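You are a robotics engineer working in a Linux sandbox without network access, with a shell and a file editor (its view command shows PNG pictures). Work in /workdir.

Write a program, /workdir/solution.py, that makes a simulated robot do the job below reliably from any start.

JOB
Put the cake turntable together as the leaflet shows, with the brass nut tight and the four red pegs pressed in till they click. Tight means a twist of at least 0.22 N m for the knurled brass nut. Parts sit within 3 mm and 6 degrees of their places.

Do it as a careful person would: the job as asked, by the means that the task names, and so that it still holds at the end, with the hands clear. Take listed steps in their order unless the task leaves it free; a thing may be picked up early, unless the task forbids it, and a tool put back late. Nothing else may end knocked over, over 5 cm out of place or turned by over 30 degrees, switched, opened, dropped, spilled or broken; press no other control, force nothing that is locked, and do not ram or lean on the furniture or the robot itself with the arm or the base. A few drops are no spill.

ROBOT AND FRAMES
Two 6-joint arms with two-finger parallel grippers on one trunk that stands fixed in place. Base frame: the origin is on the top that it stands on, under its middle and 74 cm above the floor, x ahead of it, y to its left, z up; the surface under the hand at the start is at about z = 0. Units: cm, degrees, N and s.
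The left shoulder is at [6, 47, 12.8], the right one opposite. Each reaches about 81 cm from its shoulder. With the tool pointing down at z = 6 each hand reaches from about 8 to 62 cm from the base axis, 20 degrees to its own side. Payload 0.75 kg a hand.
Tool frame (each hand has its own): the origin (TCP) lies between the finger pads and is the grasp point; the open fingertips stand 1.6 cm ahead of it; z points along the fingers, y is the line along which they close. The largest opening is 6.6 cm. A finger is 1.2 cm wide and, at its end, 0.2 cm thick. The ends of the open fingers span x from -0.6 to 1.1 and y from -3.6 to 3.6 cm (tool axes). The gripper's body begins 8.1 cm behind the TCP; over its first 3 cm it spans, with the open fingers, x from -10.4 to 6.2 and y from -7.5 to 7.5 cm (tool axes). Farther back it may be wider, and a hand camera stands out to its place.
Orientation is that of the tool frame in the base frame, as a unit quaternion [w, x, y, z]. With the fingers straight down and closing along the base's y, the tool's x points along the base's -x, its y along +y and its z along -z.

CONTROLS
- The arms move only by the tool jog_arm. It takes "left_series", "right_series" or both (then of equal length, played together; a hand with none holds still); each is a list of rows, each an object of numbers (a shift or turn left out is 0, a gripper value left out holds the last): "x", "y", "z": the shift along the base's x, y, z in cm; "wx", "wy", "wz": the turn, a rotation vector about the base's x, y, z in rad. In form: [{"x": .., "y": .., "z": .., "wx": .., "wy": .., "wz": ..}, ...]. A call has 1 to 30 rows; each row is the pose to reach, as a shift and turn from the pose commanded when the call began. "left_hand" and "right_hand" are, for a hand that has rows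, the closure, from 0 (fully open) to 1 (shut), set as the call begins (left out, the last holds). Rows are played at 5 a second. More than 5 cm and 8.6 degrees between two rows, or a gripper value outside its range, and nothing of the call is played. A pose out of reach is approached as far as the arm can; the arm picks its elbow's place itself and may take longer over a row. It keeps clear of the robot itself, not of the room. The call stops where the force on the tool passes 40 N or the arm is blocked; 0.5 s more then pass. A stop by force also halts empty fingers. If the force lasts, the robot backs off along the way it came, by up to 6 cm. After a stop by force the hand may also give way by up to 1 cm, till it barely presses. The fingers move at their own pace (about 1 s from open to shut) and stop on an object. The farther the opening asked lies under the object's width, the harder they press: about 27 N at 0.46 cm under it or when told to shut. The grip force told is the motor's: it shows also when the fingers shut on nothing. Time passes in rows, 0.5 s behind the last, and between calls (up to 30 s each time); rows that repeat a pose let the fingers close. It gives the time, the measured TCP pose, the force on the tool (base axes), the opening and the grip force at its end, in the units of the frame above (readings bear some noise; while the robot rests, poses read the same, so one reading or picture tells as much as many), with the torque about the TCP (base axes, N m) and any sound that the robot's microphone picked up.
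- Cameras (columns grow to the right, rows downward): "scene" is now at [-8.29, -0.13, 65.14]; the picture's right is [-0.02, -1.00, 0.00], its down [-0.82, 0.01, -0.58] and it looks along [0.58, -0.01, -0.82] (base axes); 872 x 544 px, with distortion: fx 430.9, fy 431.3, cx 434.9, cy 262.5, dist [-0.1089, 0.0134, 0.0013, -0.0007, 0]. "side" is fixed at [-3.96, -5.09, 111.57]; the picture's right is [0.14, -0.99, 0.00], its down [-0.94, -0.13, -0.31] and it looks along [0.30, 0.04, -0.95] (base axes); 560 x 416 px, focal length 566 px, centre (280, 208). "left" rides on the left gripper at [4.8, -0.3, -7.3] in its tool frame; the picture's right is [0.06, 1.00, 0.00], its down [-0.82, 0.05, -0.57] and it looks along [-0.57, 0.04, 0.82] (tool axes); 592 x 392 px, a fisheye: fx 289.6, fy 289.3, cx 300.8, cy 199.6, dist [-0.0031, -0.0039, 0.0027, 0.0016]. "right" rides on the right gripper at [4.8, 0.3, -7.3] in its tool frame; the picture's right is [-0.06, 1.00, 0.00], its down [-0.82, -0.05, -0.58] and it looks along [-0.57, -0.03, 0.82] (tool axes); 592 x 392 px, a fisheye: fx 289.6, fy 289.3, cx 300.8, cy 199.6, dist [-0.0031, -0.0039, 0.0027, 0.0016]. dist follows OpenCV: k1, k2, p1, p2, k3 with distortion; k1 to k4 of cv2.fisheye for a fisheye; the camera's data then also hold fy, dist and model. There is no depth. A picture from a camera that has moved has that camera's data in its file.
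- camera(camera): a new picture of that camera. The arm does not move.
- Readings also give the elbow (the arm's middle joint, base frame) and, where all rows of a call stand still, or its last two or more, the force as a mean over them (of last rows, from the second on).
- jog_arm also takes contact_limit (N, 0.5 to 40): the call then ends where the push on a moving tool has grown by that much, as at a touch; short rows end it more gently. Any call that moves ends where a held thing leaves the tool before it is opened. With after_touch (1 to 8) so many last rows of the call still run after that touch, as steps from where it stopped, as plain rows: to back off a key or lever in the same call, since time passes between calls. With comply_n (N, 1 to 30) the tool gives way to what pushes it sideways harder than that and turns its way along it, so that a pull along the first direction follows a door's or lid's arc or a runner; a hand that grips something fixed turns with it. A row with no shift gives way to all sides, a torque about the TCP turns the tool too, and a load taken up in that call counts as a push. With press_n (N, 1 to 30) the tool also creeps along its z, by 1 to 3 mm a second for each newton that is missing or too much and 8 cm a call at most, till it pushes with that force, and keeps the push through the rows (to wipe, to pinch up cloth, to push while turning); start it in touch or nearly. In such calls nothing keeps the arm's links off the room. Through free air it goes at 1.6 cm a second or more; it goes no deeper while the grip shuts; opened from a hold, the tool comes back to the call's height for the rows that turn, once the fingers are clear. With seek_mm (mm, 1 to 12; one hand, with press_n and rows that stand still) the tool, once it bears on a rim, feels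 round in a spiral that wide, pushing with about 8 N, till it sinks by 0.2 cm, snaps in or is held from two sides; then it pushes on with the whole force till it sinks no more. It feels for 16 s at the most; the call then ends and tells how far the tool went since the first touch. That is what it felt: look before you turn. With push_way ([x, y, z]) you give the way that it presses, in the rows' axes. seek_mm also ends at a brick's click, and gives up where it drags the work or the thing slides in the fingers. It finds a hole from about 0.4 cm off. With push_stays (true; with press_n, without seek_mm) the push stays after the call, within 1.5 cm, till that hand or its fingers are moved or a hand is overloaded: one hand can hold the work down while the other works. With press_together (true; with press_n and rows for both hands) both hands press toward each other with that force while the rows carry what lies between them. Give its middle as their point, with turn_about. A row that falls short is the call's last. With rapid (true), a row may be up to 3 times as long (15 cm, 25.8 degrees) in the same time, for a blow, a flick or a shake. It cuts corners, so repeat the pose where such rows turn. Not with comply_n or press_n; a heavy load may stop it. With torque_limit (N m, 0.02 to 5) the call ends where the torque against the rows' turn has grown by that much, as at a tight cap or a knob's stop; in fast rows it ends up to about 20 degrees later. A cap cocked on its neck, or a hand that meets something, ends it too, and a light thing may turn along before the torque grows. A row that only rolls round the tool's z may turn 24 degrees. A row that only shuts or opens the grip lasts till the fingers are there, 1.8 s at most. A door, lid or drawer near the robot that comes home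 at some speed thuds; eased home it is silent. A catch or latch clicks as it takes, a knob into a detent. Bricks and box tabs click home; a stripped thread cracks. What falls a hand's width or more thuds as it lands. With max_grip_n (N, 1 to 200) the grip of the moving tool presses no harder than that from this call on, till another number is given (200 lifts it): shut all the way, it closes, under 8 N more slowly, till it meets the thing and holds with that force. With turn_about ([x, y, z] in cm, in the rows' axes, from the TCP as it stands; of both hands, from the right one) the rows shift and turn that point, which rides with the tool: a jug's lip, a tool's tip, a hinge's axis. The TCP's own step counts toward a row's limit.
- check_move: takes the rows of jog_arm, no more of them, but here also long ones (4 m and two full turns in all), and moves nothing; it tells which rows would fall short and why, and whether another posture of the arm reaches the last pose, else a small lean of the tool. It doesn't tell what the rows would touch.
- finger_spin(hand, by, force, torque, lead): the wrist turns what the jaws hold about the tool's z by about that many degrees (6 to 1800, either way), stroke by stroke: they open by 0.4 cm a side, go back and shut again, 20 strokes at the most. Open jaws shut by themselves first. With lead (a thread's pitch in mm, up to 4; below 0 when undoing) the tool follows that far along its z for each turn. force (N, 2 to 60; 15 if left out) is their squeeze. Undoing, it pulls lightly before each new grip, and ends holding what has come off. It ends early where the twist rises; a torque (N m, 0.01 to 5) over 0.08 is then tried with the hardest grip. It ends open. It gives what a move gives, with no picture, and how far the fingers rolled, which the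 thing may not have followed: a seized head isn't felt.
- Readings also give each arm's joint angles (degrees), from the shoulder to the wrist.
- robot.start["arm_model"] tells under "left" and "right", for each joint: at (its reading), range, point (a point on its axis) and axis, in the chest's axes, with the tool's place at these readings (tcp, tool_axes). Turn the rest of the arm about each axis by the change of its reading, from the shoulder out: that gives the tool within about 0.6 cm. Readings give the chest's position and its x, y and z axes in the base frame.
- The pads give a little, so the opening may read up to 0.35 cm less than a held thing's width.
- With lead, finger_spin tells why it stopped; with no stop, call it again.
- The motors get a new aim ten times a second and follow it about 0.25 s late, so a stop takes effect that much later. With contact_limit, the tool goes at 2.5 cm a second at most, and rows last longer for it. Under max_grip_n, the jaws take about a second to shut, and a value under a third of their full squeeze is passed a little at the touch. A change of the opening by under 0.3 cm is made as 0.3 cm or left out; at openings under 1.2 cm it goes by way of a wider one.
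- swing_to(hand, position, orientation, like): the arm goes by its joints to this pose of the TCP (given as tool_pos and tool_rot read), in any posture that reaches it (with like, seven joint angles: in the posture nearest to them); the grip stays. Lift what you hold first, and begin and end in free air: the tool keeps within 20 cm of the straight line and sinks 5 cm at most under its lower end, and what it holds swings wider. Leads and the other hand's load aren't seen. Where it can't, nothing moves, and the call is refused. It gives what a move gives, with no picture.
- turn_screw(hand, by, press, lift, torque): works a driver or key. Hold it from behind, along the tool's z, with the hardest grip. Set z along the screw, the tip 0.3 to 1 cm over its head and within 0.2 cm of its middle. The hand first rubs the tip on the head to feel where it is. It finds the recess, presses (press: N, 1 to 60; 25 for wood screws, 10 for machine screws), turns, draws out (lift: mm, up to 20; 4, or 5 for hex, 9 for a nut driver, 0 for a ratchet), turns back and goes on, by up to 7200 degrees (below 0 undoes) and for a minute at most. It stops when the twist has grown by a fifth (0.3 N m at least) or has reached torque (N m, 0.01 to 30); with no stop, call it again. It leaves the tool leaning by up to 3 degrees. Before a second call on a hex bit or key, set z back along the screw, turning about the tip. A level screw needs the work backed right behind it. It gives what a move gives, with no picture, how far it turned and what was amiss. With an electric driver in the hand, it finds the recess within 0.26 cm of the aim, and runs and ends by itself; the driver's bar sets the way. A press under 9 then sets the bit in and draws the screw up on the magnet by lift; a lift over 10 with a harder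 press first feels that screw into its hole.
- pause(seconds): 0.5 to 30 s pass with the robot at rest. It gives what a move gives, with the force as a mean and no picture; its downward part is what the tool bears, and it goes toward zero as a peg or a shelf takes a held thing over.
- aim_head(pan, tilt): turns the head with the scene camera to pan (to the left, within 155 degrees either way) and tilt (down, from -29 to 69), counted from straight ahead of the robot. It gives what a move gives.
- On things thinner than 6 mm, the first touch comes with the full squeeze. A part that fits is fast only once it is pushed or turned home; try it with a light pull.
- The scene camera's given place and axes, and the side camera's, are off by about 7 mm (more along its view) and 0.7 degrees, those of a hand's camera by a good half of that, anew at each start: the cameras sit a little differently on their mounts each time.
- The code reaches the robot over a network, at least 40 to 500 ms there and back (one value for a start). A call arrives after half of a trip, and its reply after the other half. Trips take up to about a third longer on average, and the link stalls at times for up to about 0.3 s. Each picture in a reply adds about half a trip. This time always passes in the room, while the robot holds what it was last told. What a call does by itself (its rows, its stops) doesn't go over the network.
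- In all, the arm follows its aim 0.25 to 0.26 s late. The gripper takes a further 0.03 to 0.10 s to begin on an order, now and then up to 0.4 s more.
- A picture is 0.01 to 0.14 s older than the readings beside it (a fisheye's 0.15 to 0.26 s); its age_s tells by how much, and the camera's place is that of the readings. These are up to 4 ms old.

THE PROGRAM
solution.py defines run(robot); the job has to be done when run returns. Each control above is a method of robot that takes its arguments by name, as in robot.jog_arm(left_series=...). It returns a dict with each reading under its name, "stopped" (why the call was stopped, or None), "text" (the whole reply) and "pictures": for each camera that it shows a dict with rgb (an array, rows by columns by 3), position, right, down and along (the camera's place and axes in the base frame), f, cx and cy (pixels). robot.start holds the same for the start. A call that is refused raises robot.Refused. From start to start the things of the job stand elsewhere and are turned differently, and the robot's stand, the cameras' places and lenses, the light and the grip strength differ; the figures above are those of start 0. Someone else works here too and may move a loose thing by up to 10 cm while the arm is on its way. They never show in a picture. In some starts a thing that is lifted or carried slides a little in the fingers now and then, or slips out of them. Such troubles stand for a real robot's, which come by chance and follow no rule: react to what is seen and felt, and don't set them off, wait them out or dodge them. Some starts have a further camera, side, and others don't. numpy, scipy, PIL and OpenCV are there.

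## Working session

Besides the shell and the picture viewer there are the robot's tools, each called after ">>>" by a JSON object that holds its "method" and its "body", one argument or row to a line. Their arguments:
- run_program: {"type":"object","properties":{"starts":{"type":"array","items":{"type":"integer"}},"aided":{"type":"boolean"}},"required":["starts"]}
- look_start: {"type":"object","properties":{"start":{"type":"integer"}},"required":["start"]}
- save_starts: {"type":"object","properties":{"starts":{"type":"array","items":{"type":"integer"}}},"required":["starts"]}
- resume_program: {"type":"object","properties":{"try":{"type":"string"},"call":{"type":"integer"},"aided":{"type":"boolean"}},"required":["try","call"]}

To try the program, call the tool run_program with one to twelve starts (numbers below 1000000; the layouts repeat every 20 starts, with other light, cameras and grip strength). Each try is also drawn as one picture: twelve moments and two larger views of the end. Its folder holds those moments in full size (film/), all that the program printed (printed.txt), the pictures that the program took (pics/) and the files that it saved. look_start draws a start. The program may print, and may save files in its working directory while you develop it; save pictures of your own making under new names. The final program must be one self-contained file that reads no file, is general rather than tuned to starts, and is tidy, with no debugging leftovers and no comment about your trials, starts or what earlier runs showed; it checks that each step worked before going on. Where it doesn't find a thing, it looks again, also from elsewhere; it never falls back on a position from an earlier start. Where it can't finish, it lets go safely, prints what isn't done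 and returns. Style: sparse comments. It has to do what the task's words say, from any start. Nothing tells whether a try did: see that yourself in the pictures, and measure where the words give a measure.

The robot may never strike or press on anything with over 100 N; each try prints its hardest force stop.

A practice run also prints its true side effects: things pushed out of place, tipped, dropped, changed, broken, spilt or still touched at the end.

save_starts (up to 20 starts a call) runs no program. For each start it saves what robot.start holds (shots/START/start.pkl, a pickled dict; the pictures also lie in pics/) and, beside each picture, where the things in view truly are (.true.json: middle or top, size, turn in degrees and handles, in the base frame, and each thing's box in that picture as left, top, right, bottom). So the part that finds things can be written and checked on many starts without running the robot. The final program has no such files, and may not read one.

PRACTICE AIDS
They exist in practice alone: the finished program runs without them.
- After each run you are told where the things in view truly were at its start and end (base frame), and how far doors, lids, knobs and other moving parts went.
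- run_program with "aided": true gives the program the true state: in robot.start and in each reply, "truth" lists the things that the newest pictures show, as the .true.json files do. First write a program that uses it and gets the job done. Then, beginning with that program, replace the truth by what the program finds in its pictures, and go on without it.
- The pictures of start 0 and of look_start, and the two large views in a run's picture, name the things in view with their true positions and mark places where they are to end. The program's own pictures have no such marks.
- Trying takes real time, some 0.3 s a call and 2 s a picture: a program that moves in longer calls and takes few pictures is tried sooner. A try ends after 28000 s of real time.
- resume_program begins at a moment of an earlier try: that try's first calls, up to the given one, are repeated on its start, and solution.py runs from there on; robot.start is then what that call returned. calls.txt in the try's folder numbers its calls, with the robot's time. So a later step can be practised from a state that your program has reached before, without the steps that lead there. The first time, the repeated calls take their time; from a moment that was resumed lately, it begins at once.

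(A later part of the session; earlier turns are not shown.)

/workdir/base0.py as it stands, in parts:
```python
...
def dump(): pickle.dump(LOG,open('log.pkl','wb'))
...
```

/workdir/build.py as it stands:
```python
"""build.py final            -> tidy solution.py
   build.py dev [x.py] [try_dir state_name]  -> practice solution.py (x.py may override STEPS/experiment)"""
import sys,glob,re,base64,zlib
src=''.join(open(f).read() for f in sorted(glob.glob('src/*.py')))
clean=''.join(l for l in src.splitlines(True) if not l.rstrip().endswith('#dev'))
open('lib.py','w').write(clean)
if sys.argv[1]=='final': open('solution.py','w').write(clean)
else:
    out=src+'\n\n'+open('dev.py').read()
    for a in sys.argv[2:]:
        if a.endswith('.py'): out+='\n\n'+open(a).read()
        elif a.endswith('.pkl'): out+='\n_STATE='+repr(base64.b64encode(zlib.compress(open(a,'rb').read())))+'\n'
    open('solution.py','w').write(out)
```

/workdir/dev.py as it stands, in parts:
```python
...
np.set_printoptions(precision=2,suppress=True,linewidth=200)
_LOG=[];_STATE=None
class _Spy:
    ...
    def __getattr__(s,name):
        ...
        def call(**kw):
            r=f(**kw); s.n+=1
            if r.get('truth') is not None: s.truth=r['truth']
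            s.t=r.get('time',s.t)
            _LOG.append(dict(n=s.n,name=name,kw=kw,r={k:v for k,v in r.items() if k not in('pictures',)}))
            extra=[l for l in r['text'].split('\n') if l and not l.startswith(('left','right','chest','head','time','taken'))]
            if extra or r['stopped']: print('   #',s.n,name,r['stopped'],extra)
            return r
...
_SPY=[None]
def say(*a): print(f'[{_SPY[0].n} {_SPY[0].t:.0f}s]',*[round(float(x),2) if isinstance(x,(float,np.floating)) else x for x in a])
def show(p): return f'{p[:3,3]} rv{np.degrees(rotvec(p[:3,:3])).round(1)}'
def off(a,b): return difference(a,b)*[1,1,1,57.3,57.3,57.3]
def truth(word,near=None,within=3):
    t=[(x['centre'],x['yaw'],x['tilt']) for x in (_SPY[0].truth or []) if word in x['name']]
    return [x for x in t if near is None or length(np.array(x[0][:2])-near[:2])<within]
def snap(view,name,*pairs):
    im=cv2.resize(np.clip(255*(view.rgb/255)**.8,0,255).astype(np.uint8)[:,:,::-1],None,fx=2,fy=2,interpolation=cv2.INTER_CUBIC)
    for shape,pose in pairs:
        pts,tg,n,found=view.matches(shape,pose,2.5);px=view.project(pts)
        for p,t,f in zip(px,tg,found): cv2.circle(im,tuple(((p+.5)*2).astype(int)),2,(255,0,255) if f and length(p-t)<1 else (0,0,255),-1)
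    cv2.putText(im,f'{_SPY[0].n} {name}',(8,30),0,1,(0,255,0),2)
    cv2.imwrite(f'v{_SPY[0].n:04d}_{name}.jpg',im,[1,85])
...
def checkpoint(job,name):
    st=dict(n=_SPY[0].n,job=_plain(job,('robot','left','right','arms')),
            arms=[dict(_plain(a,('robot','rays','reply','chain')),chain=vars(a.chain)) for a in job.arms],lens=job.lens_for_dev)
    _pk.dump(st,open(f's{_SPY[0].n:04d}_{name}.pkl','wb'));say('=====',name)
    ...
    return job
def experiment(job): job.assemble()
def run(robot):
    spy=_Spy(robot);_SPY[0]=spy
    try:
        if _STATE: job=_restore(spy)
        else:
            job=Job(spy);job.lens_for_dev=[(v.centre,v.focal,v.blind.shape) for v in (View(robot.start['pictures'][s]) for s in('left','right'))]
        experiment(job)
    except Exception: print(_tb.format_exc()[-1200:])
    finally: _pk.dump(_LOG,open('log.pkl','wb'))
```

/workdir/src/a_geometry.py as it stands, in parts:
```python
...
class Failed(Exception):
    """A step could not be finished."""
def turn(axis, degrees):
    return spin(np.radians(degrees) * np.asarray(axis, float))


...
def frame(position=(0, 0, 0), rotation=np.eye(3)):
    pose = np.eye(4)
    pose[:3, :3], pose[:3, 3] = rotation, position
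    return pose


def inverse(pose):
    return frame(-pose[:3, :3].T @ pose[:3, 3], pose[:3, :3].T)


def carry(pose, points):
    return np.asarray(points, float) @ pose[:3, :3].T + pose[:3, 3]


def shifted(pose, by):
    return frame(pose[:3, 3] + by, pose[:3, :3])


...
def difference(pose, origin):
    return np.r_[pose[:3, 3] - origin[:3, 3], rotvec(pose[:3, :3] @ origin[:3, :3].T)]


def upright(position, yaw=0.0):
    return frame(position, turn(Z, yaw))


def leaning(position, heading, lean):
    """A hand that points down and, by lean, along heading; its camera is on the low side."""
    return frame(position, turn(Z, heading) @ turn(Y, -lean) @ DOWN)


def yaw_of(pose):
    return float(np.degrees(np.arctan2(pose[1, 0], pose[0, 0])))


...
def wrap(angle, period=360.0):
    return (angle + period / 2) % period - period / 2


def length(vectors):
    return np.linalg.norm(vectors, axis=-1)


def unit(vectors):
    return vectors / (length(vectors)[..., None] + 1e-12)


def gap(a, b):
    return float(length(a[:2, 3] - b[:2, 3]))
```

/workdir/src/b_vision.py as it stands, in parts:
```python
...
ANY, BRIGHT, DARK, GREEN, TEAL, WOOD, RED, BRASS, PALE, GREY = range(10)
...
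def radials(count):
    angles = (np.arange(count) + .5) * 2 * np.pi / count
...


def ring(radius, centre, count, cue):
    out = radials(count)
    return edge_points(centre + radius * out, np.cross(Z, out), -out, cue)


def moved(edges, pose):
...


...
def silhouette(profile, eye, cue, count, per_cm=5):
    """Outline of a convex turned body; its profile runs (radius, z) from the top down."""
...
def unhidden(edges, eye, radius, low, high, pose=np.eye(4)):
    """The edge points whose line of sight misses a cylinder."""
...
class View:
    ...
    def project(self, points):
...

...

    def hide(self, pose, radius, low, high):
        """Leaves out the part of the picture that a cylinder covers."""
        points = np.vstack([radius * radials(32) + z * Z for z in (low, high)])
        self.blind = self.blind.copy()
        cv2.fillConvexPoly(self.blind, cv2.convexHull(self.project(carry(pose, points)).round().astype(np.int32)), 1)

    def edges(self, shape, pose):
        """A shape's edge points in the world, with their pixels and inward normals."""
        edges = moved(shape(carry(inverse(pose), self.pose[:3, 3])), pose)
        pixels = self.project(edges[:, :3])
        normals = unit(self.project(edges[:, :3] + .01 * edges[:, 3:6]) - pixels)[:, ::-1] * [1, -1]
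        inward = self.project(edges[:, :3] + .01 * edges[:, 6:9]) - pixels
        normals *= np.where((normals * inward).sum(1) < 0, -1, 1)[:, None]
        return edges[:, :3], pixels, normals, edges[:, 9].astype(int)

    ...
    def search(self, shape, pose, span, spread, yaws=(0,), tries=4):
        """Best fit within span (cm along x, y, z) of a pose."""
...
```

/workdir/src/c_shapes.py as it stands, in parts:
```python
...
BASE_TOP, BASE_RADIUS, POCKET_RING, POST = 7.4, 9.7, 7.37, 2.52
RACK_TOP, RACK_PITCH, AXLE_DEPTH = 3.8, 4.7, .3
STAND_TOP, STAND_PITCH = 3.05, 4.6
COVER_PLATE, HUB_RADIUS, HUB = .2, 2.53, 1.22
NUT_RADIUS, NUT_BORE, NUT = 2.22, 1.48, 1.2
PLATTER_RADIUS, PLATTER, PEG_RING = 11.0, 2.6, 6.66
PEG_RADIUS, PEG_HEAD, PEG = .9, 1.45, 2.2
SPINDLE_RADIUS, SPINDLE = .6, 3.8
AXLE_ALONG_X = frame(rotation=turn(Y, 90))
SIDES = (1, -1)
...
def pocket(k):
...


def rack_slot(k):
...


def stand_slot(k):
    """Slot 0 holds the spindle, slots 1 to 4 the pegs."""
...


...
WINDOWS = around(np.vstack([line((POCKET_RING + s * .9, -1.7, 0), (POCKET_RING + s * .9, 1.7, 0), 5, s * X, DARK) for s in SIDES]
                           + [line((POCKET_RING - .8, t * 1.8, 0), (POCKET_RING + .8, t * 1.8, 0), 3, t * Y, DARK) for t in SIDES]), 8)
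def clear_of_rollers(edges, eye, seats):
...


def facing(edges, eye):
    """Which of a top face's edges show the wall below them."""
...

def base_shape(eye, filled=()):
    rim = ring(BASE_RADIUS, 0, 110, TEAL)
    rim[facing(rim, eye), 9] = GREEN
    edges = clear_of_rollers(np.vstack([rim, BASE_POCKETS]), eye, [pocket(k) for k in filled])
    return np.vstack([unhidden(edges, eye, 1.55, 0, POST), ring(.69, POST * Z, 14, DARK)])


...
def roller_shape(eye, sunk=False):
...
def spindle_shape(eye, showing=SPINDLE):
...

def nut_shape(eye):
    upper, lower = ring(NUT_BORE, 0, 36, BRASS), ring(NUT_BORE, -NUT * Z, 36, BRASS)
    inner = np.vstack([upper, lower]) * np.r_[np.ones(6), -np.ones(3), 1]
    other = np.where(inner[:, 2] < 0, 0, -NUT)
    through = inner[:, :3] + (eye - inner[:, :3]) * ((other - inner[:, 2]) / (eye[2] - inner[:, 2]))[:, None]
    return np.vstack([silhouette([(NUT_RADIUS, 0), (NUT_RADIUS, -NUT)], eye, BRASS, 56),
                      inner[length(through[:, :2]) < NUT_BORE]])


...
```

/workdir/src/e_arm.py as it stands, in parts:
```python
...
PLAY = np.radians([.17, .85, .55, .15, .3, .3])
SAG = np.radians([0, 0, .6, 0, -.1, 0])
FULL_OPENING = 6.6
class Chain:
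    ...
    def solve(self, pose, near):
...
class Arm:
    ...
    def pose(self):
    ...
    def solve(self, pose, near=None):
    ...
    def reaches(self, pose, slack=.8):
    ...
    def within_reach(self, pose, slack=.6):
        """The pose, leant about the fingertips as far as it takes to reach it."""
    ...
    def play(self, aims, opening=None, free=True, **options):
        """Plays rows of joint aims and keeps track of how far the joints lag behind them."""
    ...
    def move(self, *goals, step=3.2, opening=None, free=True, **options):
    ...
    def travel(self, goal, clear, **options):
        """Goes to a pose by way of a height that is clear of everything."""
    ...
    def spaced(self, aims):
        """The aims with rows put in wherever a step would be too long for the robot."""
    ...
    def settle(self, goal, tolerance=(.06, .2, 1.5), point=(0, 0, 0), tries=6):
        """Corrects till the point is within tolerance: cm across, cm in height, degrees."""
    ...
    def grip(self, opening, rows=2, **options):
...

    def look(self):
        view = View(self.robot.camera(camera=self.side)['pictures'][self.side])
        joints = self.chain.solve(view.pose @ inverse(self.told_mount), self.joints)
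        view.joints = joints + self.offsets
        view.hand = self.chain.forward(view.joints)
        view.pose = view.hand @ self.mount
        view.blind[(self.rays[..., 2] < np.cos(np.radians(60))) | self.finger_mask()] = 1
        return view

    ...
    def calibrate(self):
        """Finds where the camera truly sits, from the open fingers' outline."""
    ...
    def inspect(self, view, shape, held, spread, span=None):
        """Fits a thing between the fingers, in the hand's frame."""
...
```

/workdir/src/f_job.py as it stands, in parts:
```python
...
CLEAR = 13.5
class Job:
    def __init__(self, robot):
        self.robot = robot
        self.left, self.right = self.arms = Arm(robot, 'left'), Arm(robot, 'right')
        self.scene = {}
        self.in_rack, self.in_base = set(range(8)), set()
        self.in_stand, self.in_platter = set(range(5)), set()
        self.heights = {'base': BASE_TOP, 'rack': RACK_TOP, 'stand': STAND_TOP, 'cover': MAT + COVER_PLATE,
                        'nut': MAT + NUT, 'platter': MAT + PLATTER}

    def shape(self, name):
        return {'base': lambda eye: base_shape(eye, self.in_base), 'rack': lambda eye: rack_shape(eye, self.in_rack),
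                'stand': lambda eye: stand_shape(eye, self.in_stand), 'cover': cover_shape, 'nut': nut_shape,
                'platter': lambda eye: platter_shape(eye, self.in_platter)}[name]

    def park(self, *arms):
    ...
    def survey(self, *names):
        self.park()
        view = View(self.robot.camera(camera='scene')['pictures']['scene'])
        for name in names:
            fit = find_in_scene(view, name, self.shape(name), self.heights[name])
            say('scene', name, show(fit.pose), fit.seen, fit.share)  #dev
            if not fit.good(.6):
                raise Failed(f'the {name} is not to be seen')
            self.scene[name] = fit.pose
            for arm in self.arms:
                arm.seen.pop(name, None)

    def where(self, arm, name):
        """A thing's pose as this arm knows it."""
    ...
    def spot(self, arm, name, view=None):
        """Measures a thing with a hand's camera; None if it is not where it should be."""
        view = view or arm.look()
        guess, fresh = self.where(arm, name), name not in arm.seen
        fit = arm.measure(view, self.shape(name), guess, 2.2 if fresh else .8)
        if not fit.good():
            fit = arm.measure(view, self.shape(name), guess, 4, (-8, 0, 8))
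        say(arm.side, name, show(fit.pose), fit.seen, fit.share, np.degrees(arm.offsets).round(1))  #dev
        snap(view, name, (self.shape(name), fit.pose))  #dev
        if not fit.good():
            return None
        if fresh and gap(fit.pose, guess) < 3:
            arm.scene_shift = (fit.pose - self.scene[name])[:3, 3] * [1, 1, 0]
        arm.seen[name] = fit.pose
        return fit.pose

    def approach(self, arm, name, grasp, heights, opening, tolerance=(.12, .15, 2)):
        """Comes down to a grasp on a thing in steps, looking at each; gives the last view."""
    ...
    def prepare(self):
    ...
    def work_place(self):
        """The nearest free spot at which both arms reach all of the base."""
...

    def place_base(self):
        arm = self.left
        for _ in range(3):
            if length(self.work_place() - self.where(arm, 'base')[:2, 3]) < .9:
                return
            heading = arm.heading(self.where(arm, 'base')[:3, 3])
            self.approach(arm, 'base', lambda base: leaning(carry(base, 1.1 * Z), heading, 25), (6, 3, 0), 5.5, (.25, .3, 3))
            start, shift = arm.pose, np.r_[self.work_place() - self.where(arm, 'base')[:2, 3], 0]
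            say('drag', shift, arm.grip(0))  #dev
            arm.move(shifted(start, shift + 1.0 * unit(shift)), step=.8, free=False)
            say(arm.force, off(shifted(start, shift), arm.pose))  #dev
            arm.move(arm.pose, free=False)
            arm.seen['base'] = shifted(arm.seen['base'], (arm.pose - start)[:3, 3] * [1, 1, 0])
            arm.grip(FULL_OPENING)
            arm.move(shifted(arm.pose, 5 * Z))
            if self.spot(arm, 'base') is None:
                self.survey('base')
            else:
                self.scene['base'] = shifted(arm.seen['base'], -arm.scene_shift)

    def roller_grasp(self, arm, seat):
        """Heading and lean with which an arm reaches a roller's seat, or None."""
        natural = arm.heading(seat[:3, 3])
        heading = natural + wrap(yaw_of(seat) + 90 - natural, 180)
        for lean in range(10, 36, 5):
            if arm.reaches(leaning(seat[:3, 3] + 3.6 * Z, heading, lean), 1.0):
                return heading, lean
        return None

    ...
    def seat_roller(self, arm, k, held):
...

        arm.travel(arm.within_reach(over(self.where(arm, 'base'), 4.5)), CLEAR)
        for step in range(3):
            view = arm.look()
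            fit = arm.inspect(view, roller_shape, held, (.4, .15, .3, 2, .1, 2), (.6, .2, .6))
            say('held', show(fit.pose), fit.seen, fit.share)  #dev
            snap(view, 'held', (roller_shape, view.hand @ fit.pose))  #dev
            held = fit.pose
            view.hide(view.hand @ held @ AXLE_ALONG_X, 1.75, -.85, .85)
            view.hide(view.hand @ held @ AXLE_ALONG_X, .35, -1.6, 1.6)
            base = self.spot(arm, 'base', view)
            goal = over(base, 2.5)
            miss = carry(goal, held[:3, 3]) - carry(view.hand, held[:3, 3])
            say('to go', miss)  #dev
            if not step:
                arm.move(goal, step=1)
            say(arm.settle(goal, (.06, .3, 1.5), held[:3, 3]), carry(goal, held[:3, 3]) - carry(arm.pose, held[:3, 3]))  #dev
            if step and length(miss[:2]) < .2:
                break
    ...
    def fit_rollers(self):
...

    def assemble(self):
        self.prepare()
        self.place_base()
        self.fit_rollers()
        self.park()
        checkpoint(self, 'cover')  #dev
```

View /workdir/m1.png

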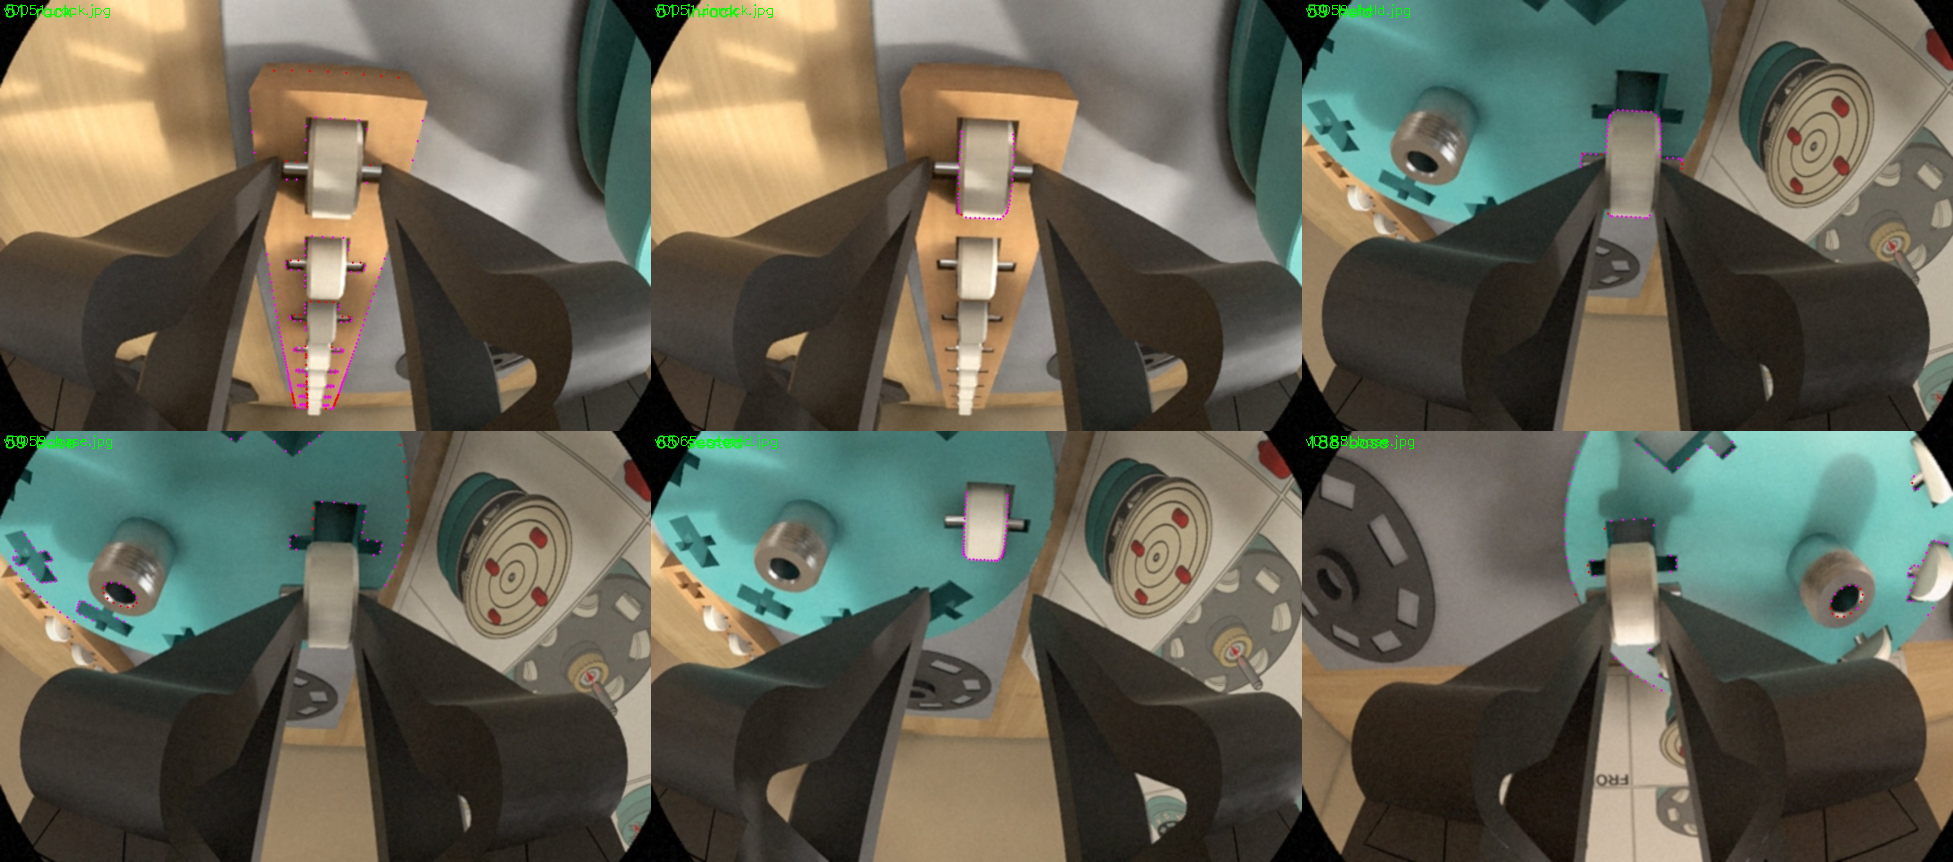

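```bash
cd /workdir && python3 - <<'E'
p='src/c_shapes.py';s=open(p).read()
s=s.replace('''def nut_shape(eye):''','''def covered_shape(eye, nut=False, spindle=False):
    """The cover as it lies on the base, with what stands out of it."""
    seats = [frame(-COVER_PLATE * Z) @ pocket(k) for k in range(8)]
    edges = np.vstack([ring(BASE_RADIUS, 0, 110, DARK), WINDOWS])
    edges[facing(edges, eye), 2] = -COVER_PLATE
    edges = clear_of_rollers(edges, eye, seats)
    wheels = np.vstack([moved(roller_shape(carry(inverse(seat), eye), True), seat) for seat in seats])[::2]
    wheels[:, 9] = BRIGHT
    edges = unhidden(np.vstack([edges, wheels[wheels[:, 2] > .1]]), eye, HUB_RADIUS + .1, 0, HUB + NUT)
    top = POST - COVER_PLATE
    if nut:
        rim = silhouette([(NUT_RADIUS, HUB + NUT), (NUT_RADIUS, HUB)], eye, BRASS, 56)
    else:
        rim = silhouette([(POST_RADIUS, top), (POST_RADIUS, HUB)], eye, BRIGHT, 44)
    if not spindle:
        return np.vstack([edges, rim, ring(POST_BORE, top * Z, 24, DARK)])
    seat = frame((SPINDLE_TOP - COVER_PLATE) * Z)
    edges = unhidden(np.vstack([edges, rim]), eye, SPINDLE_RADIUS + .1, -SPINDLE, 0, seat)
    return np.vstack([edges, moved(spindle_shape(carry(inverse(seat), eye), SPINDLE_TOP - POST), seat)])


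def nut_shape(eye):''')
s=s.replace("RACK_TOP, RACK_PITCH","POST_RADIUS, POST_BORE = 1.42, .69\nRACK_TOP, RACK_PITCH",1)
s=s.replace("SPINDLE_RADIUS, SPINDLE = .6, 3.8","SPINDLE_RADIUS, SPINDLE, SPINDLE_TOP = .6, 3.8, 3.9")
s=s.replace("ring(.69, POST * Z, 14, DARK)","ring(POST_BORE, POST * Z, 14, DARK)")
s+='''

def hand_hulls(opening):
    """Corner points of convex pieces of the hand, in the fingertips' frame."""
    hulls = []
    for s in SIDES:
        rows = [(0, .5, -.5, .25), (3.5, 1.2, -1.8, 1.9), (4, 2, -2, 4.2), (9.7, 2.4, -3, 4.2)]
        corners = [[(x, s * (opening / 2 + y), -back) for x in (near, far) for y in (0, out)] for back, near, far, out in rows]
        hulls += [np.vstack(corners[:2]), np.vstack(corners[2:])]
    for xs, y in (((5.8, -10.8), 2.5), ((2.6, -3.4), 7.5)):
        hulls.append(np.array(list(itertools.product(xs, (y, -y), (-9.7, -14)))))
    return hulls


def hand_points(opening):
    return np.vstack([(hull[:, None] * share + hull * (1 - share)).reshape(-1, 3)
                      for hull in hand_hulls(opening) for share in (.5, .75)])
'''
open(p,'w').write(s)
p='src/b_vision.py';s=open(p).read()
a=s.index('    def hide(self');b=s.index('    def edges(self')
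s=s[:a]+'''    def hide(self, pose, *hulls):
        """Leaves out the parts of the picture that convex bodies cover."""
        self.blind = self.blind.copy()
        for hull in hulls:
            cv2.fillConvexPoly(self.blind, cv2.convexHull(self.project(carry(pose, hull)).round().astype(np.int32)), 1)

'''+s[b:]
s=s.replace('''def ring(radius''','''def cylinder(radius, low, high):
    return np.vstack([radius * radials(32) + z * Z for z in (low, high)])


def ring(radius''')
open(p,'w').write(s)

p='src/f_job.py';s=open(p).read()
s=s.replace('''            view.hide(view.hand @ held @ AXLE_ALONG_X, 1.75, -.85, .85)
            view.hide(view.hand @ held @ AXLE_ALONG_X, .35, -1.6, 1.6)
''','''            view.hide(view.hand @ held @ AXLE_ALONG_X, cylinder(1.75, -.85, .85), cylinder(.35, -1.6, 1.6))
''')
s=s.replace('''        self.in_stand, self.in_platter = set(range(5)), set()
''','''        self.in_stand, self.in_platter = set(range(5)), set()
        self.done = []
''')
s=s.replace('''    def shape(self, name):
''','''    def shape(self, name):
        if name == 'cover' and name in self.done:
            return lambda eye: covered_shape(eye, 'nut' in self.done, 'spindle' in self.done)
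''')
s=s.replace('''        for arm in self.arms:
            say(arm.calibrate(), show(inverse(arm.told_mount) @ arm.mount))  #dev
''','''        for arm in self.arms:
            arm.calibrate()
            say(show(inverse(arm.told_mount) @ arm.mount))  #dev
''')
s=s.replace('''        if fresh and gap(fit.pose, guess) < 3:
            arm.scene_shift = (fit.pose - self.scene[name])[:3, 3] * [1, 1, 0]
''','''        if fresh and gap(fit.pose, guess) < 3:
            for other in self.arms:
                if other is arm or other.scene_shift is None:
                    other.scene_shift = (fit.pose - self.scene[name])[:3, 3] * [1, 1, 0]
''')
a=s.index('    def place_base(self');b=s.index('    def roller_grasp(self')
s=s[:a]+'''    def relocate(self, arm, name, pose):
        """Notes that an arm has brought a thing to a new place."""
        self.scene[name] = shifted(pose, -arm.scene_shift)
        for other in self.arms:
            other.seen.pop(name, None)
        arm.seen[name] = pose

    def obstacles(self, arm):
        """Upright cylinders around all things, by name: x, y, radius, top."""
        def at(pose, radius, top):
            return (*pose[:2, 3], radius, top)

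        base, rack, stand = (self.where(arm, name) for name in ('base', 'rack', 'stand'))
        things = {'base': [at(base, BASE_RADIUS, BASE_TOP + 1.3), at(base, HUB_RADIUS, BASE_TOP + SPINDLE_TOP)],
                  'rack': [at(rack @ rack_slot(k), 2.4, RACK_TOP + 1.3 * (k in self.in_rack)) for k in np.arange(0, 7.1, .5)],
                  'stand': [at(stand @ frame(y * Y), 1.7, STAND_TOP) for y in np.arange(-10, 10.1, 2)]
                  + [at(stand @ stand_slot(k), PEG_RADIUS, STAND_TOP + stand_slot(k)[2, 3]) for k in self.in_stand]}
        for name, radius in (('cover', BASE_RADIUS), ('nut', NUT_RADIUS), ('platter', PLATTER_RADIUS)):
            if name == 'platter' or name not in self.done:
                things[name] = [at(self.where(arm, name), radius, self.heights[name])]
        return things

    def room(self, things, hand, opening):
        """How far a hand stays from the nearest of some obstacles."""
        points, things = carry(hand, hand_points(opening))[:, None], np.vstack(list(things.values()))
        return float(np.maximum(length(points[..., :2] - things[:, :2]) - things[:, 2], points[..., 2] - things[:, 3]).min())

    def least_lean(self, arm, places, heading, least):
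        for lean in range(least, 41, 5):
            if all(arm.reaches(leaning(place, heading, lean), 1.0) for place in places):
                return lean
        return None

    def place_base(self):
        """Slides the base by its post, with a finger pushing it, to where both arms reach it."""
        for _ in range(4):
            self.watch(self.left, 'base')
            here = self.where(self.left, 'base')[:3, 3]
            shift = np.r_[self.work_place() - here[:2], 0]
            if length(shift) < 1.1:
                return
            options = []
            for arm, skew in itertools.product(self.arms, range(-40, 41, 10)):
                natural = arm.heading(here)
                heading = natural + wrap(np.degrees(np.arctan2(shift[1], shift[0])) + 90 + skew - natural, 180)
                lean = self.least_lean(arm, (here + 5 * Z, here + shift + 5 * Z), heading, 15)
                if lean:
                    options.append((abs(skew) + lean / 2, heading, lean, arm))
            if not options:
                raise Failed('the base is out of reach')
            _, heading, lean, arm = min(options, key=lambda option: option[0])
            self.park(self.other(arm))
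            self.approach(arm, 'base', lambda base: leaning(carry(base, .9 * Z), heading, lean) @ frame(-.3 * X),
                          (6, 3, 0), 5.5, (.25, .3, 3))
            if gap(self.where(arm, 'base'), frame(here)) > 2.5:
                arm.move(shifted(arm.pose, 5 * Z))
                self.relocate(arm, 'base', arm.seen['base'])
                continue
            start = arm.pose
            arm.grip(0)
            say('drag', arm.side, shift, heading, lean, arm.opening)  #dev
            arm.move(shifted(start, shift + 1.0 * unit(shift)), step=.8, free=False)
            say(arm.force, off(shifted(start, shift), arm.pose))  #dev
            arm.relax()
            arm.seen['base'] = shifted(arm.seen['base'], (arm.pose - start)[:3, 3] * [1, 1, 0])
            arm.grip(FULL_OPENING)
            arm.move(shifted(arm.pose, 5 * Z))
            if self.spot(arm, 'base') is None:
                self.survey('base')
            else:
                self.relocate(arm, 'base', arm.seen['base'])
        raise Failed('the base could not be brought within reach')

    def other(self, arm):
        return self.right if arm is self.left else self.left

    def watch(self, arm, name):
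        """Sets a hand where its camera overlooks a thing."""
        def vantage(pose):
            heading = arm.heading(pose[:3, 3])
            return leaning(pose[:3, 3] + turn(Z, heading) @ (-12, 0, 14), heading, 30)

        if gap(self.other(arm).pose, self.where(arm, name)) < 22:
            self.park(self.other(arm))
        self.approach(arm, name, vantage, (1,), FULL_OPENING)

'''+s[b:]
a=s.index('    def assemble(self')
s=s[:a]+'''    def line_up(self, arm, name, shape, held, seat):
        """Brings a held disc to a seat above a thing, as the other hand's camera sees them."""
        watcher = self.other(arm)
        theirs = watcher.seen[name]
        mine = frame(self.where(arm, name)[:3, 3], theirs[:3, :3])
        across, span = mine @ inverse(theirs), (2, 2, 1.2)
        for _ in range(6):
            view, hand = watcher.look(), inverse(across) @ arm.pose
            view.hide(hand, *hand_hulls(arm.opening))
            fit = view.search(shape, hand @ held, span, (2, 2, 2, 5, 5, 5))
            snap(view, 'lineup', (shape, fit.pose))  #dev
            miss = difference(theirs @ seat, fit.pose)
            say('line up', off(theirs @ seat, fit.pose), fit.seen, fit.share, 'held', show(inverse(hand) @ fit.pose))  #dev
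            held, span = inverse(hand) @ fit.pose, (.5, .5, .5)
            if length(miss[:2]) < .08 and abs(miss[2]) < .3 and np.degrees(length(miss[3:])) < 1.5:
                break
            arm.settle(mine @ seat @ inverse(held), (.05, .25, 1), held[:3, 3], 3)
        return held, mine

    def fit_cover(self):
        arm = self.right
        self.park(self.left)
        base, cover = self.where(arm, 'base'), self.where(arm, 'cover')
        heading = arm.heading(base[:3, 3])
        lean = self.least_lean(arm, [base[:3, 3] + 6 * Z], heading, 10)
        natural = arm.heading(cover[:3, 3])
        first = natural + wrap(heading + yaw_of(cover) - yaw_of(base) - natural, 45)
        view = self.approach(arm, 'cover', lambda pose: leaning(carry(pose, (.15 + lean / 115) * Z), first, lean) @ frame(-.15 * X),
                             (6, 2.5, 0), FULL_OPENING)
        held = inverse(view.hand) @ arm.seen['cover']
        held[1, 3] = 0
        arm.grip(0)
        arm.move(shifted(arm.pose, 2 * Z), step=.8)
        say('width', arm.opening, show(held))  #dev
        view = arm.look()
        fit = arm.inspect(view, cover_shape, held, (.3, .2, .3, 3, 5, 3))
        say('held', show(fit.pose), fit.seen, fit.share); snap(view, 'held', (cover_shape, view.hand @ fit.pose))  #dev
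        self.watch(self.left, 'base')
        yaw = 45 * round((yaw_of(arm.pose @ held) + heading - first - yaw_of(base)) / 45)
        seat = upright((0, 0, COVER_PLATE + POST + .6), yaw)
        arm.travel(base @ shifted(seat, 1.2 * Z) @ inverse(held), CLEAR, step=2.5)
        held, base = self.line_up(arm, 'base', cover_shape, held, seat)
        checkpoint(self, 'coverdown')  #dev
        goal = base @ upright((0, 0, COVER_PLATE), yaw) @ inverse(held)
        arm.press(6, seek_mm=4)
        say('down', off(goal, arm.pose), arm.force, truth('cover'))  #dev
        arm.relax()
        arm.grip(FULL_OPENING)
        arm.move(arm.within_reach(shifted(arm.pose, 5 * Z)), step=1.5)
        self.done.append('cover')
        self.heights['cover'] = BASE_TOP + COVER_PLATE
        self.relocate(self.left, 'cover', self.left.seen['base'])
        self.park(arm)
        self.spot(self.left, 'cover')
        say(truth('cover'), truth('base'))  #dev

    def assemble(self):
        self.prepare()
        self.place_base()
        self.fit_rollers()
        checkpoint(self, 'cover')  #dev
        self.fit_cover()
        checkpoint(self, 'nut')  #dev
'''
open(p,'w').write(s)
p='src/e_arm.py';s=open(p).read()
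s=s.replace('''    def look(self):''','''    def press(self, force, rows=2, **options):
        return self.play([self.joints + self.lag] * rows, press_n=force, push_way=[0, 0, -1], **options)

    def relax(self):
        """Takes the aim back to where the hand is, so that it stops pushing."""
        aim = self.joints + np.clip(self.lag + SAG, -.5 * PLAY, .5 * PLAY) - SAG
        self.play(self.spaced([aim]), free=False)

    def look(self):''')
s=s.replace("        view.joints = joints + self.offsets\n","        view.joints = joints + self.offsets\n        view.number = _SPY[0].pictures  #dev\n")
open(p,'w').write(s)
p='dev.py';s=open(p).read()
s=s.replace("s.t=0\n","s.t=0; s.pictures=0\n",1)
s=s.replace("r=f(**kw); s.n+=1","r=f(**kw); s.n+=1; s.pictures+=name=='camera'")
s=s.replace("    cv2.putText(im,f'{_SPY[0].n} {name}'","    _FITS.append(dict(n=_SPY[0].n,name=name,number=getattr(view,'number',None),camera=view.pose,hand=getattr(view,'hand',None),poses=[p for _,p in pairs],blind=cv2.imencode('.png',(view.blind>.5).astype(np.uint8))[1],state=_STATEOF()))\n    cv2.putText(im,f'{_SPY[0].n} {name}'")
s=s.replace("_LOG=[];","_LOG=[];_FITS=[];_JOB=[None];_STATEOF=lambda:{k:copy.copy(getattr(_JOB[0],k)) for k in('in_rack','in_base','in_stand','in_platter','done')};")
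s=s.replace("        experiment(job)\n","        _JOB[0]=job;experiment(job)\n")
s=s.replace("finally: _pk.dump(_LOG,open('log.pkl','wb'))","finally: _pk.dump(_LOG,open('log.pkl','wb'));_pk.dump(_FITS,open('fits.pkl','wb'))")
open(p,'w').write(s)
E
python3 build.py dev && python3 -c "import lib"
```

```text
(no output)
```

>>> {"method": "run_program", "body": {
  "starts": [5],
  "aided": true
}}

```text
start 5: the program ran to its end; ended at 94 s after 62 calls; force stops 0; side effects: none; picture: runs/006_start5/film.png
truly, at the start (base frame, cm): turntable base middle [42.2, 3.0, 5.7], turned -90.0 degrees; roller middle [25.0, -4.0, 3.5], turned 0.0 degrees; roller middle [25.0, -8.7, 3.5], turned 0.0 degrees; roller middle [25.0, -13.4, 3.5], turned 0.0 degrees; roller middle [25.0, -18.1, 3.5], turned 0.0 degrees; roller middle [25.0, -22.8, 3.5], turned 0.0 degrees; roller middle [25.0, -27.5, 3.5], turned 0.0 degrees; roller middle [25.0, -32.2, 3.5], turned 0.0 degrees; roller middle [25.0, -36.9, 3.5], turned 0.0 degrees; roller cover middle [42.4, -27.0, 2.1], turned -80.0 degrees; steel spindle middle [24.2, 17.8, 3.7], turned -90.0 degrees; turntable platter middle [41.4, 33.0, 2.7], turned -90.0 degrees; knurled brass nut middle [25.4, 8.5, 2.0], turned -90.0 degrees; stop peg middle [24.2, 36.2, 3.4], turned -90.0 degrees; stop peg middle [24.2, 31.6, 3.4], turned -90.0 degrees; stop peg middle [24.2, 27.0, 3.4], turned -90.0 degrees
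truly, at the end (base frame, cm): turntable base middle [39.7, 5.9, 5.7], turned -80.0 degrees; roller middle [25.0, -4.1, 3.5], turned 0.0 degrees; roller middle [25.0, -8.8, 3.5], turned 0.0 degrees; roller middle [25.0, -13.5, 3.5], turned 0.0 degrees; roller middle [25.0, -18.2, 3.5], turned 0.0 degrees; roller middle [25.0, -22.9, 3.5], turned 0.0 degrees; roller middle [25.0, -27.6, 3.5], turned 0.0 degrees; roller middle [25.0, -32.3, 3.5], turned 0.0 degrees; roller middle [25.0, -37.0, 3.5], turned 0.0 degrees; roller cover middle [42.4, -27.0, 2.1], turned -80.0 degrees; steel spindle middle [24.2, 17.8, 3.7], turned -90.0 degrees; turntable platter middle [41.4, 33.0, 2.7], turned -90.0 degrees; knurled brass nut middle [25.4, 8.5, 2.0], turned -90.0 degrees; stop peg middle [24.2, 36.2, 3.4], turned -90.0 degrees; stop peg middle [24.2, 31.6, 3.4], turned -90.0 degrees; stop peg middle [24.2, 27.0, 3.4], turned -90.0 degrees
  0.   0.6 -0.4  0.4]
[25 42s] miss [ 0.09 -0.06  0.21 -0.06 -0.27 -0.62]
[26 42s] left base [39.86  5.93  7.41] rv[ 0.   0.  10.2] 221 0.98 [ 0.  -0.   0.   0.6 -0.4  0.4]
[27 45s] miss [-0.06  0.01 -0.17  0.    0.    0.07]
[28 45s] left base [39.88  5.93  7.41] rv[ 0.   0.  10.2] 204 0.99 [ 0.  -0.   0.   0.6 -0.4  0.4]
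[29 47s] drag left [-1.75 -1.5   0.  ] -49.4 15 2.68
[30 50s] [-2.3 14.3 -3.1] [-1.81 -1.51  0.1  -0.96  0.88 -1.09]
[34 54s] left base [39.9   5.93  7.4 ] rv[-0.   0.1 10.2] 249 0.98 [ 0.  -0.  -0.   0.7 -0.4  0.4]
[36 57s] left base [39.95  5.84  7.4 ] rv[ 0.  -0.  10.3] 375 0.96 [ 0.  -0.  -0.1  0.6 -0.4  0.3]
[38 60s] left base [39.93  5.95  7.4 ] rv[-0.   0.  10.2] 249 0.98 [ 0.  -0.  -0.1  0.7 -0.4  0.3]
[39 62s] miss [ 0.01 -0.02  0.32 -0.02 -0.06 -0.46]
[40 62s] left base [39.95  5.91  7.42] rv[ 0.  -0.  10.2] 221 0.98 [ 0.   0.  -0.1  0.7 -0.4  0.3]
[41 65s] miss [ 0.07  0.02 -0.3  -0.11  0.02  0.71]
[42 65s] left base [39.9   5.91  7.41] rv[-0.  -0.  10.2] 201 0.98 [ 0.   0.  -0.1  0.7 -0.4  0.3]
[43 67s] drag left [-1.75 -1.5   0.  ] -49.4 15 2.68
[44 69s] [-0.8 13.5 -2.5] [-1.83 -1.54  0.15 -1.03  1.02 -1.94]
[48 73s] left base [39.93  5.92  7.39] rv[-0.   0.  10.2] 249 0.97 [ 0.   0.  -0.1  0.7 -0.4  0.3]
[50 76s] left base [39.95  5.83  7.4 ] rv[ 0.  -0.  10.3] 372 0.97 [ 0.   0.  -0.1  0.7 -0.4  0.3]
[52 79s] left base [39.95  5.92  7.4 ] rv[-0.   0.  10.3] 246 0.98 [ 0.   0.  -0.1  0.7 -0.4  0.3]
[53 81s] miss [-0.01 -0.05  0.2  -0.3  -0.36  0.55]
[54 81s] left base [39.93  5.91  7.41] rv[ 0.  -0.  10.3] 222 0.96 [ 0.   0.  -0.1  0.7 -0.4  0.3]
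[55 84s] miss [ 0.14  0.1  -0.05  0.22  0.21 -0.12]
[56 84s] left base [39.93  5.9   7.42] rv[-0.  -0.  10.3] 205 0.98 [ 0.   0.1 -0.1  0.7 -0.4  0.3]
[57 86s] drag left [-1.75 -1.5   0.  ] -49.4 15 2.71
[58 88s] [-0.5 15.  -2.8] [-1.87 -1.66  0.18 -1.19  0.69 -1.87]
[62 93s] left base [39.93  5.95  7.4 ] rv[ 0.   0.  10.3] 247 0.97 [ 0.   0.1 -0.1  0.7 -0.4  0.3]
Traceback (most recent call last):
  File "solution.py", line 1228, in run
    _JOB[0]=job;experiment(job)
                ~~~~~~~~~~^^^^^
  File "solution.py", line 1221, in experiment
    def experiment(job): job.assemble()
                         ~~~~~~~~~~~~^^
  File "solution.py", line 1170, in assemble
    self.place_base()
    ~~~~~~~~~~~~~~~^^
  File "solution.py", line 1022, in place_base
    raise Failed('the base could not be brought within reach')
<run_path>.Failed: the base could not be brought within reach
```

```bash
cd /workdir && d=$(ls -d runs/*/ | tail -1) && sed -n '9,32p' $d/printed.txt | cut -c1-250; grep -E "seated|down" $d/printed.txt | cut -c1-170; sed -n '/===== cover$/,$p' $d/printed.txt | cut -c1-400
```

```text
[8 15s] left base [42.41  3.    7.38] rv[-0.   0.  -0.2] 380 0.96 [ 0.  -0.1 -0.1  0.6 -0.2  0.3]
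[10 19s] left base [42.17  3.09  7.4 ] rv[ 0.  -0.1 -0.3] 249 0.96 [ 0.  -0.1  0.1  0.3 -0.   0.3]
[11 22s] miss [-0.11  0.04 -0.09 -0.04 -0.08  0.46]
[12 22s] left base [42.16  3.11  7.4 ] rv[-0.1 -0.1 -0.2] 226 0.92 [ 0.  -0.1  0.1  0.3  0.   0.3]
[13 24s] miss [ 0.01  0.    0.14 -0.07  0.1  -0.11]
[14 24s] left base [42.15  3.12  7.42] rv[-0.  -0.  -0.2] 194 0.92 [ 0.  -0.1  0.1  0.3  0.   0.3]
[15 26s] drag left [-4.25  1.25  0.  ] -106.39 15 2.68
[16 29s] [ 22.3 -13.7  -2.1] [-1.94 -1.82  0.21  0.64  1.39 -3.85]
[20 34s] left base [39.58  6.    7.4 ] rv[ 0.1 -0.  10.3] 255 0.96 [ 0.  -0.1  0.1  0.3  0.   0.3]
[22 38s] left base [39.71  5.92  7.41] rv[ 0.   0.1 10.1] 373 0.97 [ 0.  -0.3  0.1  0.4 -0.2  0.5]
[24 41s] left base [39.88  5.95  7.42] rv[ 0.   0.1 10.1] 249 0.97 [ 0.  -0.   0.   0.6 -0.4  0.4]
[25 42s] miss [ 0.09 -0.06  0.21 -0.06 -0.27 -0.62]
[26 42s] left base [39.86  5.93  7.41] rv[ 0.   0.  10.2] 221 0.98 [ 0.  -0.   0.   0.6 -0.4  0.4]
[27 45s] miss [-0.06  0.01 -0.17  0.    0.    0.07]
[28 45s] left base [39.88  5.93  7.41] rv[ 0.   0.  10.2] 204 0.99 [ 0.  -0.   0.   0.6 -0.4  0.4]
[29 47s] drag left [-1.75 -1.5   0.  ] -49.4 15 2.68
[30 50s] [-2.3 14.3 -3.1] [-1.81 -1.51  0.1  -0.96  0.88 -1.09]
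[34 54s] left base [39.9   5.93  7.4 ] rv[-0.   0.1 10.2] 249 0.98 [ 0.  -0.  -0.   0.7 -0.4  0.4]
[36 57s] left base [39.95  5.84  7.4 ] rv[ 0.  -0.  10.3] 375 0.96 [ 0.  -0.  -0.1  0.6 -0.4  0.3]
[38 60s] left base [39.93  5.95  7.4 ] rv[-0.   0.  10.2] 249 0.98 [ 0.  -0.  -0.1  0.7 -0.4  0.3]
[39 62s] miss [ 0.01 -0.02  0.32 -0.02 -0.06 -0.46]
[40 62s] left base [39.95  5.91  7.42] rv[ 0.  -0.  10.2] 221 0.98 [ 0.   0.  -0.1  0.7 -0.4  0.3]
[41 65s] miss [ 0.07  0.02 -0.3  -0.11  0.02  0.71]
[42 65s] left base [39.9   5.91  7.41] rv[-0.  -0.  10.2] 201 0.98 [ 0.   0.  -0.1  0.7 -0.4  0.3]
```

```bash
cd /workdir && python3 - <<'E'
p='src/e_arm.py';s=open(p).read()
s=s.replace('''    def relax(self):''','''    def haul(self, shift, most=34):
        """Drags what the hand holds across the table, leading it by as much as it takes."""
        goal = self.pose[:3, 3] + shift
        for _ in range(int(length(shift)) + 8):
            miss = (goal - self.pose[:3, 3]) * [1, 1, 0]
            if length(miss) < .4 or length(self.force) > most or self.opening < .5:
                break
            change = self.solve(shifted(self.pose, miss * min(1, 1.2 / length(miss)))) - self.joints
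            if self.play([self.joints + self.lag + share * change for share in (.33, .67, 1)], free=False)['stopped']:
                break
            say('haul', goal - self.pose[:3, 3], self.force, self.opening)  #dev
        self.relax()

    def relax(self):''')
open(p,'w').write(s)
p='src/f_job.py';s=open(p).read()
s=s.replace('''            arm.move(shifted(start, shift + 1.0 * unit(shift)), step=.8, free=False)
            say(arm.force, off(shifted(start, shift), arm.pose))  #dev
            arm.relax()
''','''            arm.haul(shift)
''')
s=s.replace("options.append((abs(skew) + lean / 2, heading, lean, arm))","options.append((abs(skew) + abs(heading - natural) / 2 + lean / 4, heading, lean, arm))")
open(p,'w').write(s)
E
python3 build.py dev && python3 -c "import lib"
```

```text
(no output)
```

>>> {"method": "run_program", "body": {
  "starts": [5],
  "aided": true
}}

```text
start 5: the program ran to its end; ended at 133 s after 72 calls; force stops 0; side effects: none; picture: runs/007_start5/film.png
truly, at the start (base frame, cm): turntable base middle [42.2, 3.0, 5.7], turned -90.0 degrees; roller middle [25.0, -4.0, 3.5], turned 0.0 degrees; roller middle [25.0, -8.7, 3.5], turned 0.0 degrees; roller middle [25.0, -13.4, 3.5], turned 0.0 degrees; roller middle [25.0, -18.1, 3.5], turned 0.0 degrees; roller middle [25.0, -22.8, 3.5], turned 0.0 degrees; roller middle [25.0, -27.5, 3.5], turned 0.0 degrees; roller middle [25.0, -32.2, 3.5], turned 0.0 degrees; roller middle [25.0, -36.9, 3.5], turned 0.0 degrees; roller cover middle [42.4, -27.0, 2.1], turned -80.0 degrees; steel spindle middle [24.2, 17.8, 3.7], turned -90.0 degrees; turntable platter middle [41.4, 33.0, 2.7], turned -90.0 degrees; knurled brass nut middle [25.4, 8.5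, 2.0], turned -90.0 degrees; stop peg middle [24.2, 36.2, 3.4], turned -90.0 degrees; stop peg middle [24.2, 31.6, 3.4], turned -90.0 degrees; stop peg middle [24.2, 27.0, 3.4], turned -90.0 degrees
truly, at the end (base frame, cm): turntable base middle [42.2, 3.0, 5.7], turned -90.0 degrees; roller middle [25.0, -4.1, 3.5], turned 0.0 degrees; roller middle [25.0, -8.8, 3.5], turned 0.0 degrees; roller middle [25.0, -13.5, 3.5], turned 0.0 degrees; roller middle [25.0, -18.2, 3.5], turned 0.0 degrees; roller middle [25.0, -22.9, 3.5], turned 0.0 degrees; roller middle [25.0, -27.6, 3.5], turned 0.0 degrees; roller middle [25.0, -32.3, 3.5], turned 0.0 degrees; roller middle [25.0, -37.0, 3.5], turned 0.0 degrees; roller cover middle [42.4, -27.0, 2.1], turned -80.0 degrees; steel spindle middle [24.2, 17.8, 3.7], turned -90.0 degrees; turntable platter middle [41.4, 33.0, 2.7], turned -90.0 degrees; knurled brass nut middle [25.4, 8.5, 2.0], turned -90.0 degrees; stop peg middle [24.2, 36.2, 3.4], turned -90.0 degrees; stop peg middle [24.2, 31.6, 3.4], turned -90.0 degrees; stop peg middle [24.2, 27.0, 3.4], turned -90.0 degrees
 3.75  7.41] rv[-0.  -0.  -1.1] 242 0.94 [ 0.  -0.1 -0.3  2.  -0.6  0.5]
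[31 60s] miss [-0.01  0.12  0.11 -0.04  0.26  0.4 ]
[32 60s] right base [41.98  3.76  7.41] rv[ 0.  0. -1.] 200 0.92 [ 0.  -0.1 -0.3  2.  -0.7  0.5]
[33 63s] drag right [-4.25  1.25  0.  ] 73.61 20 2.68
[34 64s] haul [-4.26  1.29 -0.01] [21.4 25.   0.1] 2.66
[35 66s] haul [-4.18  1.52 -0.07] [25.3 26.4 -0.5] 2.64
[39 70s] right base [41.99  3.73  7.39] rv[ 0.   0.1 -1. ] 258 0.93 [ 0.  -0.1 -0.3  2.  -0.7  0.5]
[42 79s] left base [42.41  2.96  7.38] rv[ 0.   0.  -0.1] 380 0.95 [ 0.  -0.  -0.1  0.6 -0.3  0.3]
[45 88s] right base [41.96  3.73  7.39] rv[-0. -0. -1.] 248 0.94 [ 0.  -0.1 -0.3  2.  -0.7  0.5]
[46 89s] miss [ 0.09  0.05  0.16  0.13 -0.09 -0.18]
[47 89s] right base [41.99  3.73  7.4 ] rv[ 0. -0. -1.] 239 0.93 [ 0.  -0.1 -0.3  2.  -0.7  0.5]
[48 92s] miss [ 0.11 -0.01 -0.25 -0.21  0.18  0.07]
[49 92s] right base [41.95  3.74  7.42] rv[ 0.  -0.  -0.9] 207 0.92 [ 0.  -0.1 -0.2  2.  -0.7  0.5]
[50 94s] drag right [-4.25  1.25  0.  ] 73.61 20 2.68
[51 96s] haul [-4.25  1.29 -0.01] [22.6 25.5  1.2] 2.66
[55 100s] right base [41.96  3.73  7.39] rv[ 0.   0.  -0.9] 256 0.93 [ 0.  -0.1 -0.2  2.  -0.7  0.5]
[58 109s] left base [42.4   2.96  7.39] rv[-0.   0.  -0.1] 380 0.96 [ 0.  -0.  -0.1  0.6 -0.3  0.3]
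[61 118s] right base [41.95  3.73  7.4 ] rv[-0. -0. -1.] 250 0.96 [ 0.  -0.1 -0.3  2.  -0.7  0.5]
[62 120s] miss [ 0.02  0.01  0.17  0.21 -0.2  -0.23]
[63 120s] right base [41.94  3.72  7.4 ] rv[ 0.  -0.  -0.9] 240 0.95 [-0.  -0.1 -0.2  2.  -0.7  0.5]
[64 123s] miss [ 0.05  0.12  0.02  0.34 -0.    0.1 ]
[65 123s] right base [41.96  3.71  7.41] rv[ 0.   0.  -0.9] 199 0.93 [-0.  -0.1 -0.2  2.  -0.7  0.5]
[66 125s] drag right [-4.25  1.25  0.  ] 73.61 20 2.68
[67 126s] haul [-4.24  1.29  0.  ] [19.8 23.1  0.2] 2.66
[68 128s] haul [-4.23  1.4  -0.02] [25.5 27.6  0.5] 2.62
[72 133s] right base [41.95  3.73  7.38] rv[ 0.   0.  -0.9] 257 0.93 [-0.  -0.1 -0.2  2.  -0.7  0.5]
Traceback (most recent call last):
  File "solution.py", line 1239, in run
    _JOB[0]=job;experiment(job)
                ~~~~~~~~~~^^^^^
  File "solution.py", line 1232, in experiment
    def experiment(job): job.assemble()
                         ~~~~~~~~~~~~^^
  File "solution.py", line 1181, in assemble
    self.place_base()
    ~~~~~~~~~~~~~~~^^
  File "solution.py", line 1033, in place_base
    raise Failed('the base could not be brought within reach')
<run_path>.Failed: the base could not be brought within reach
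```

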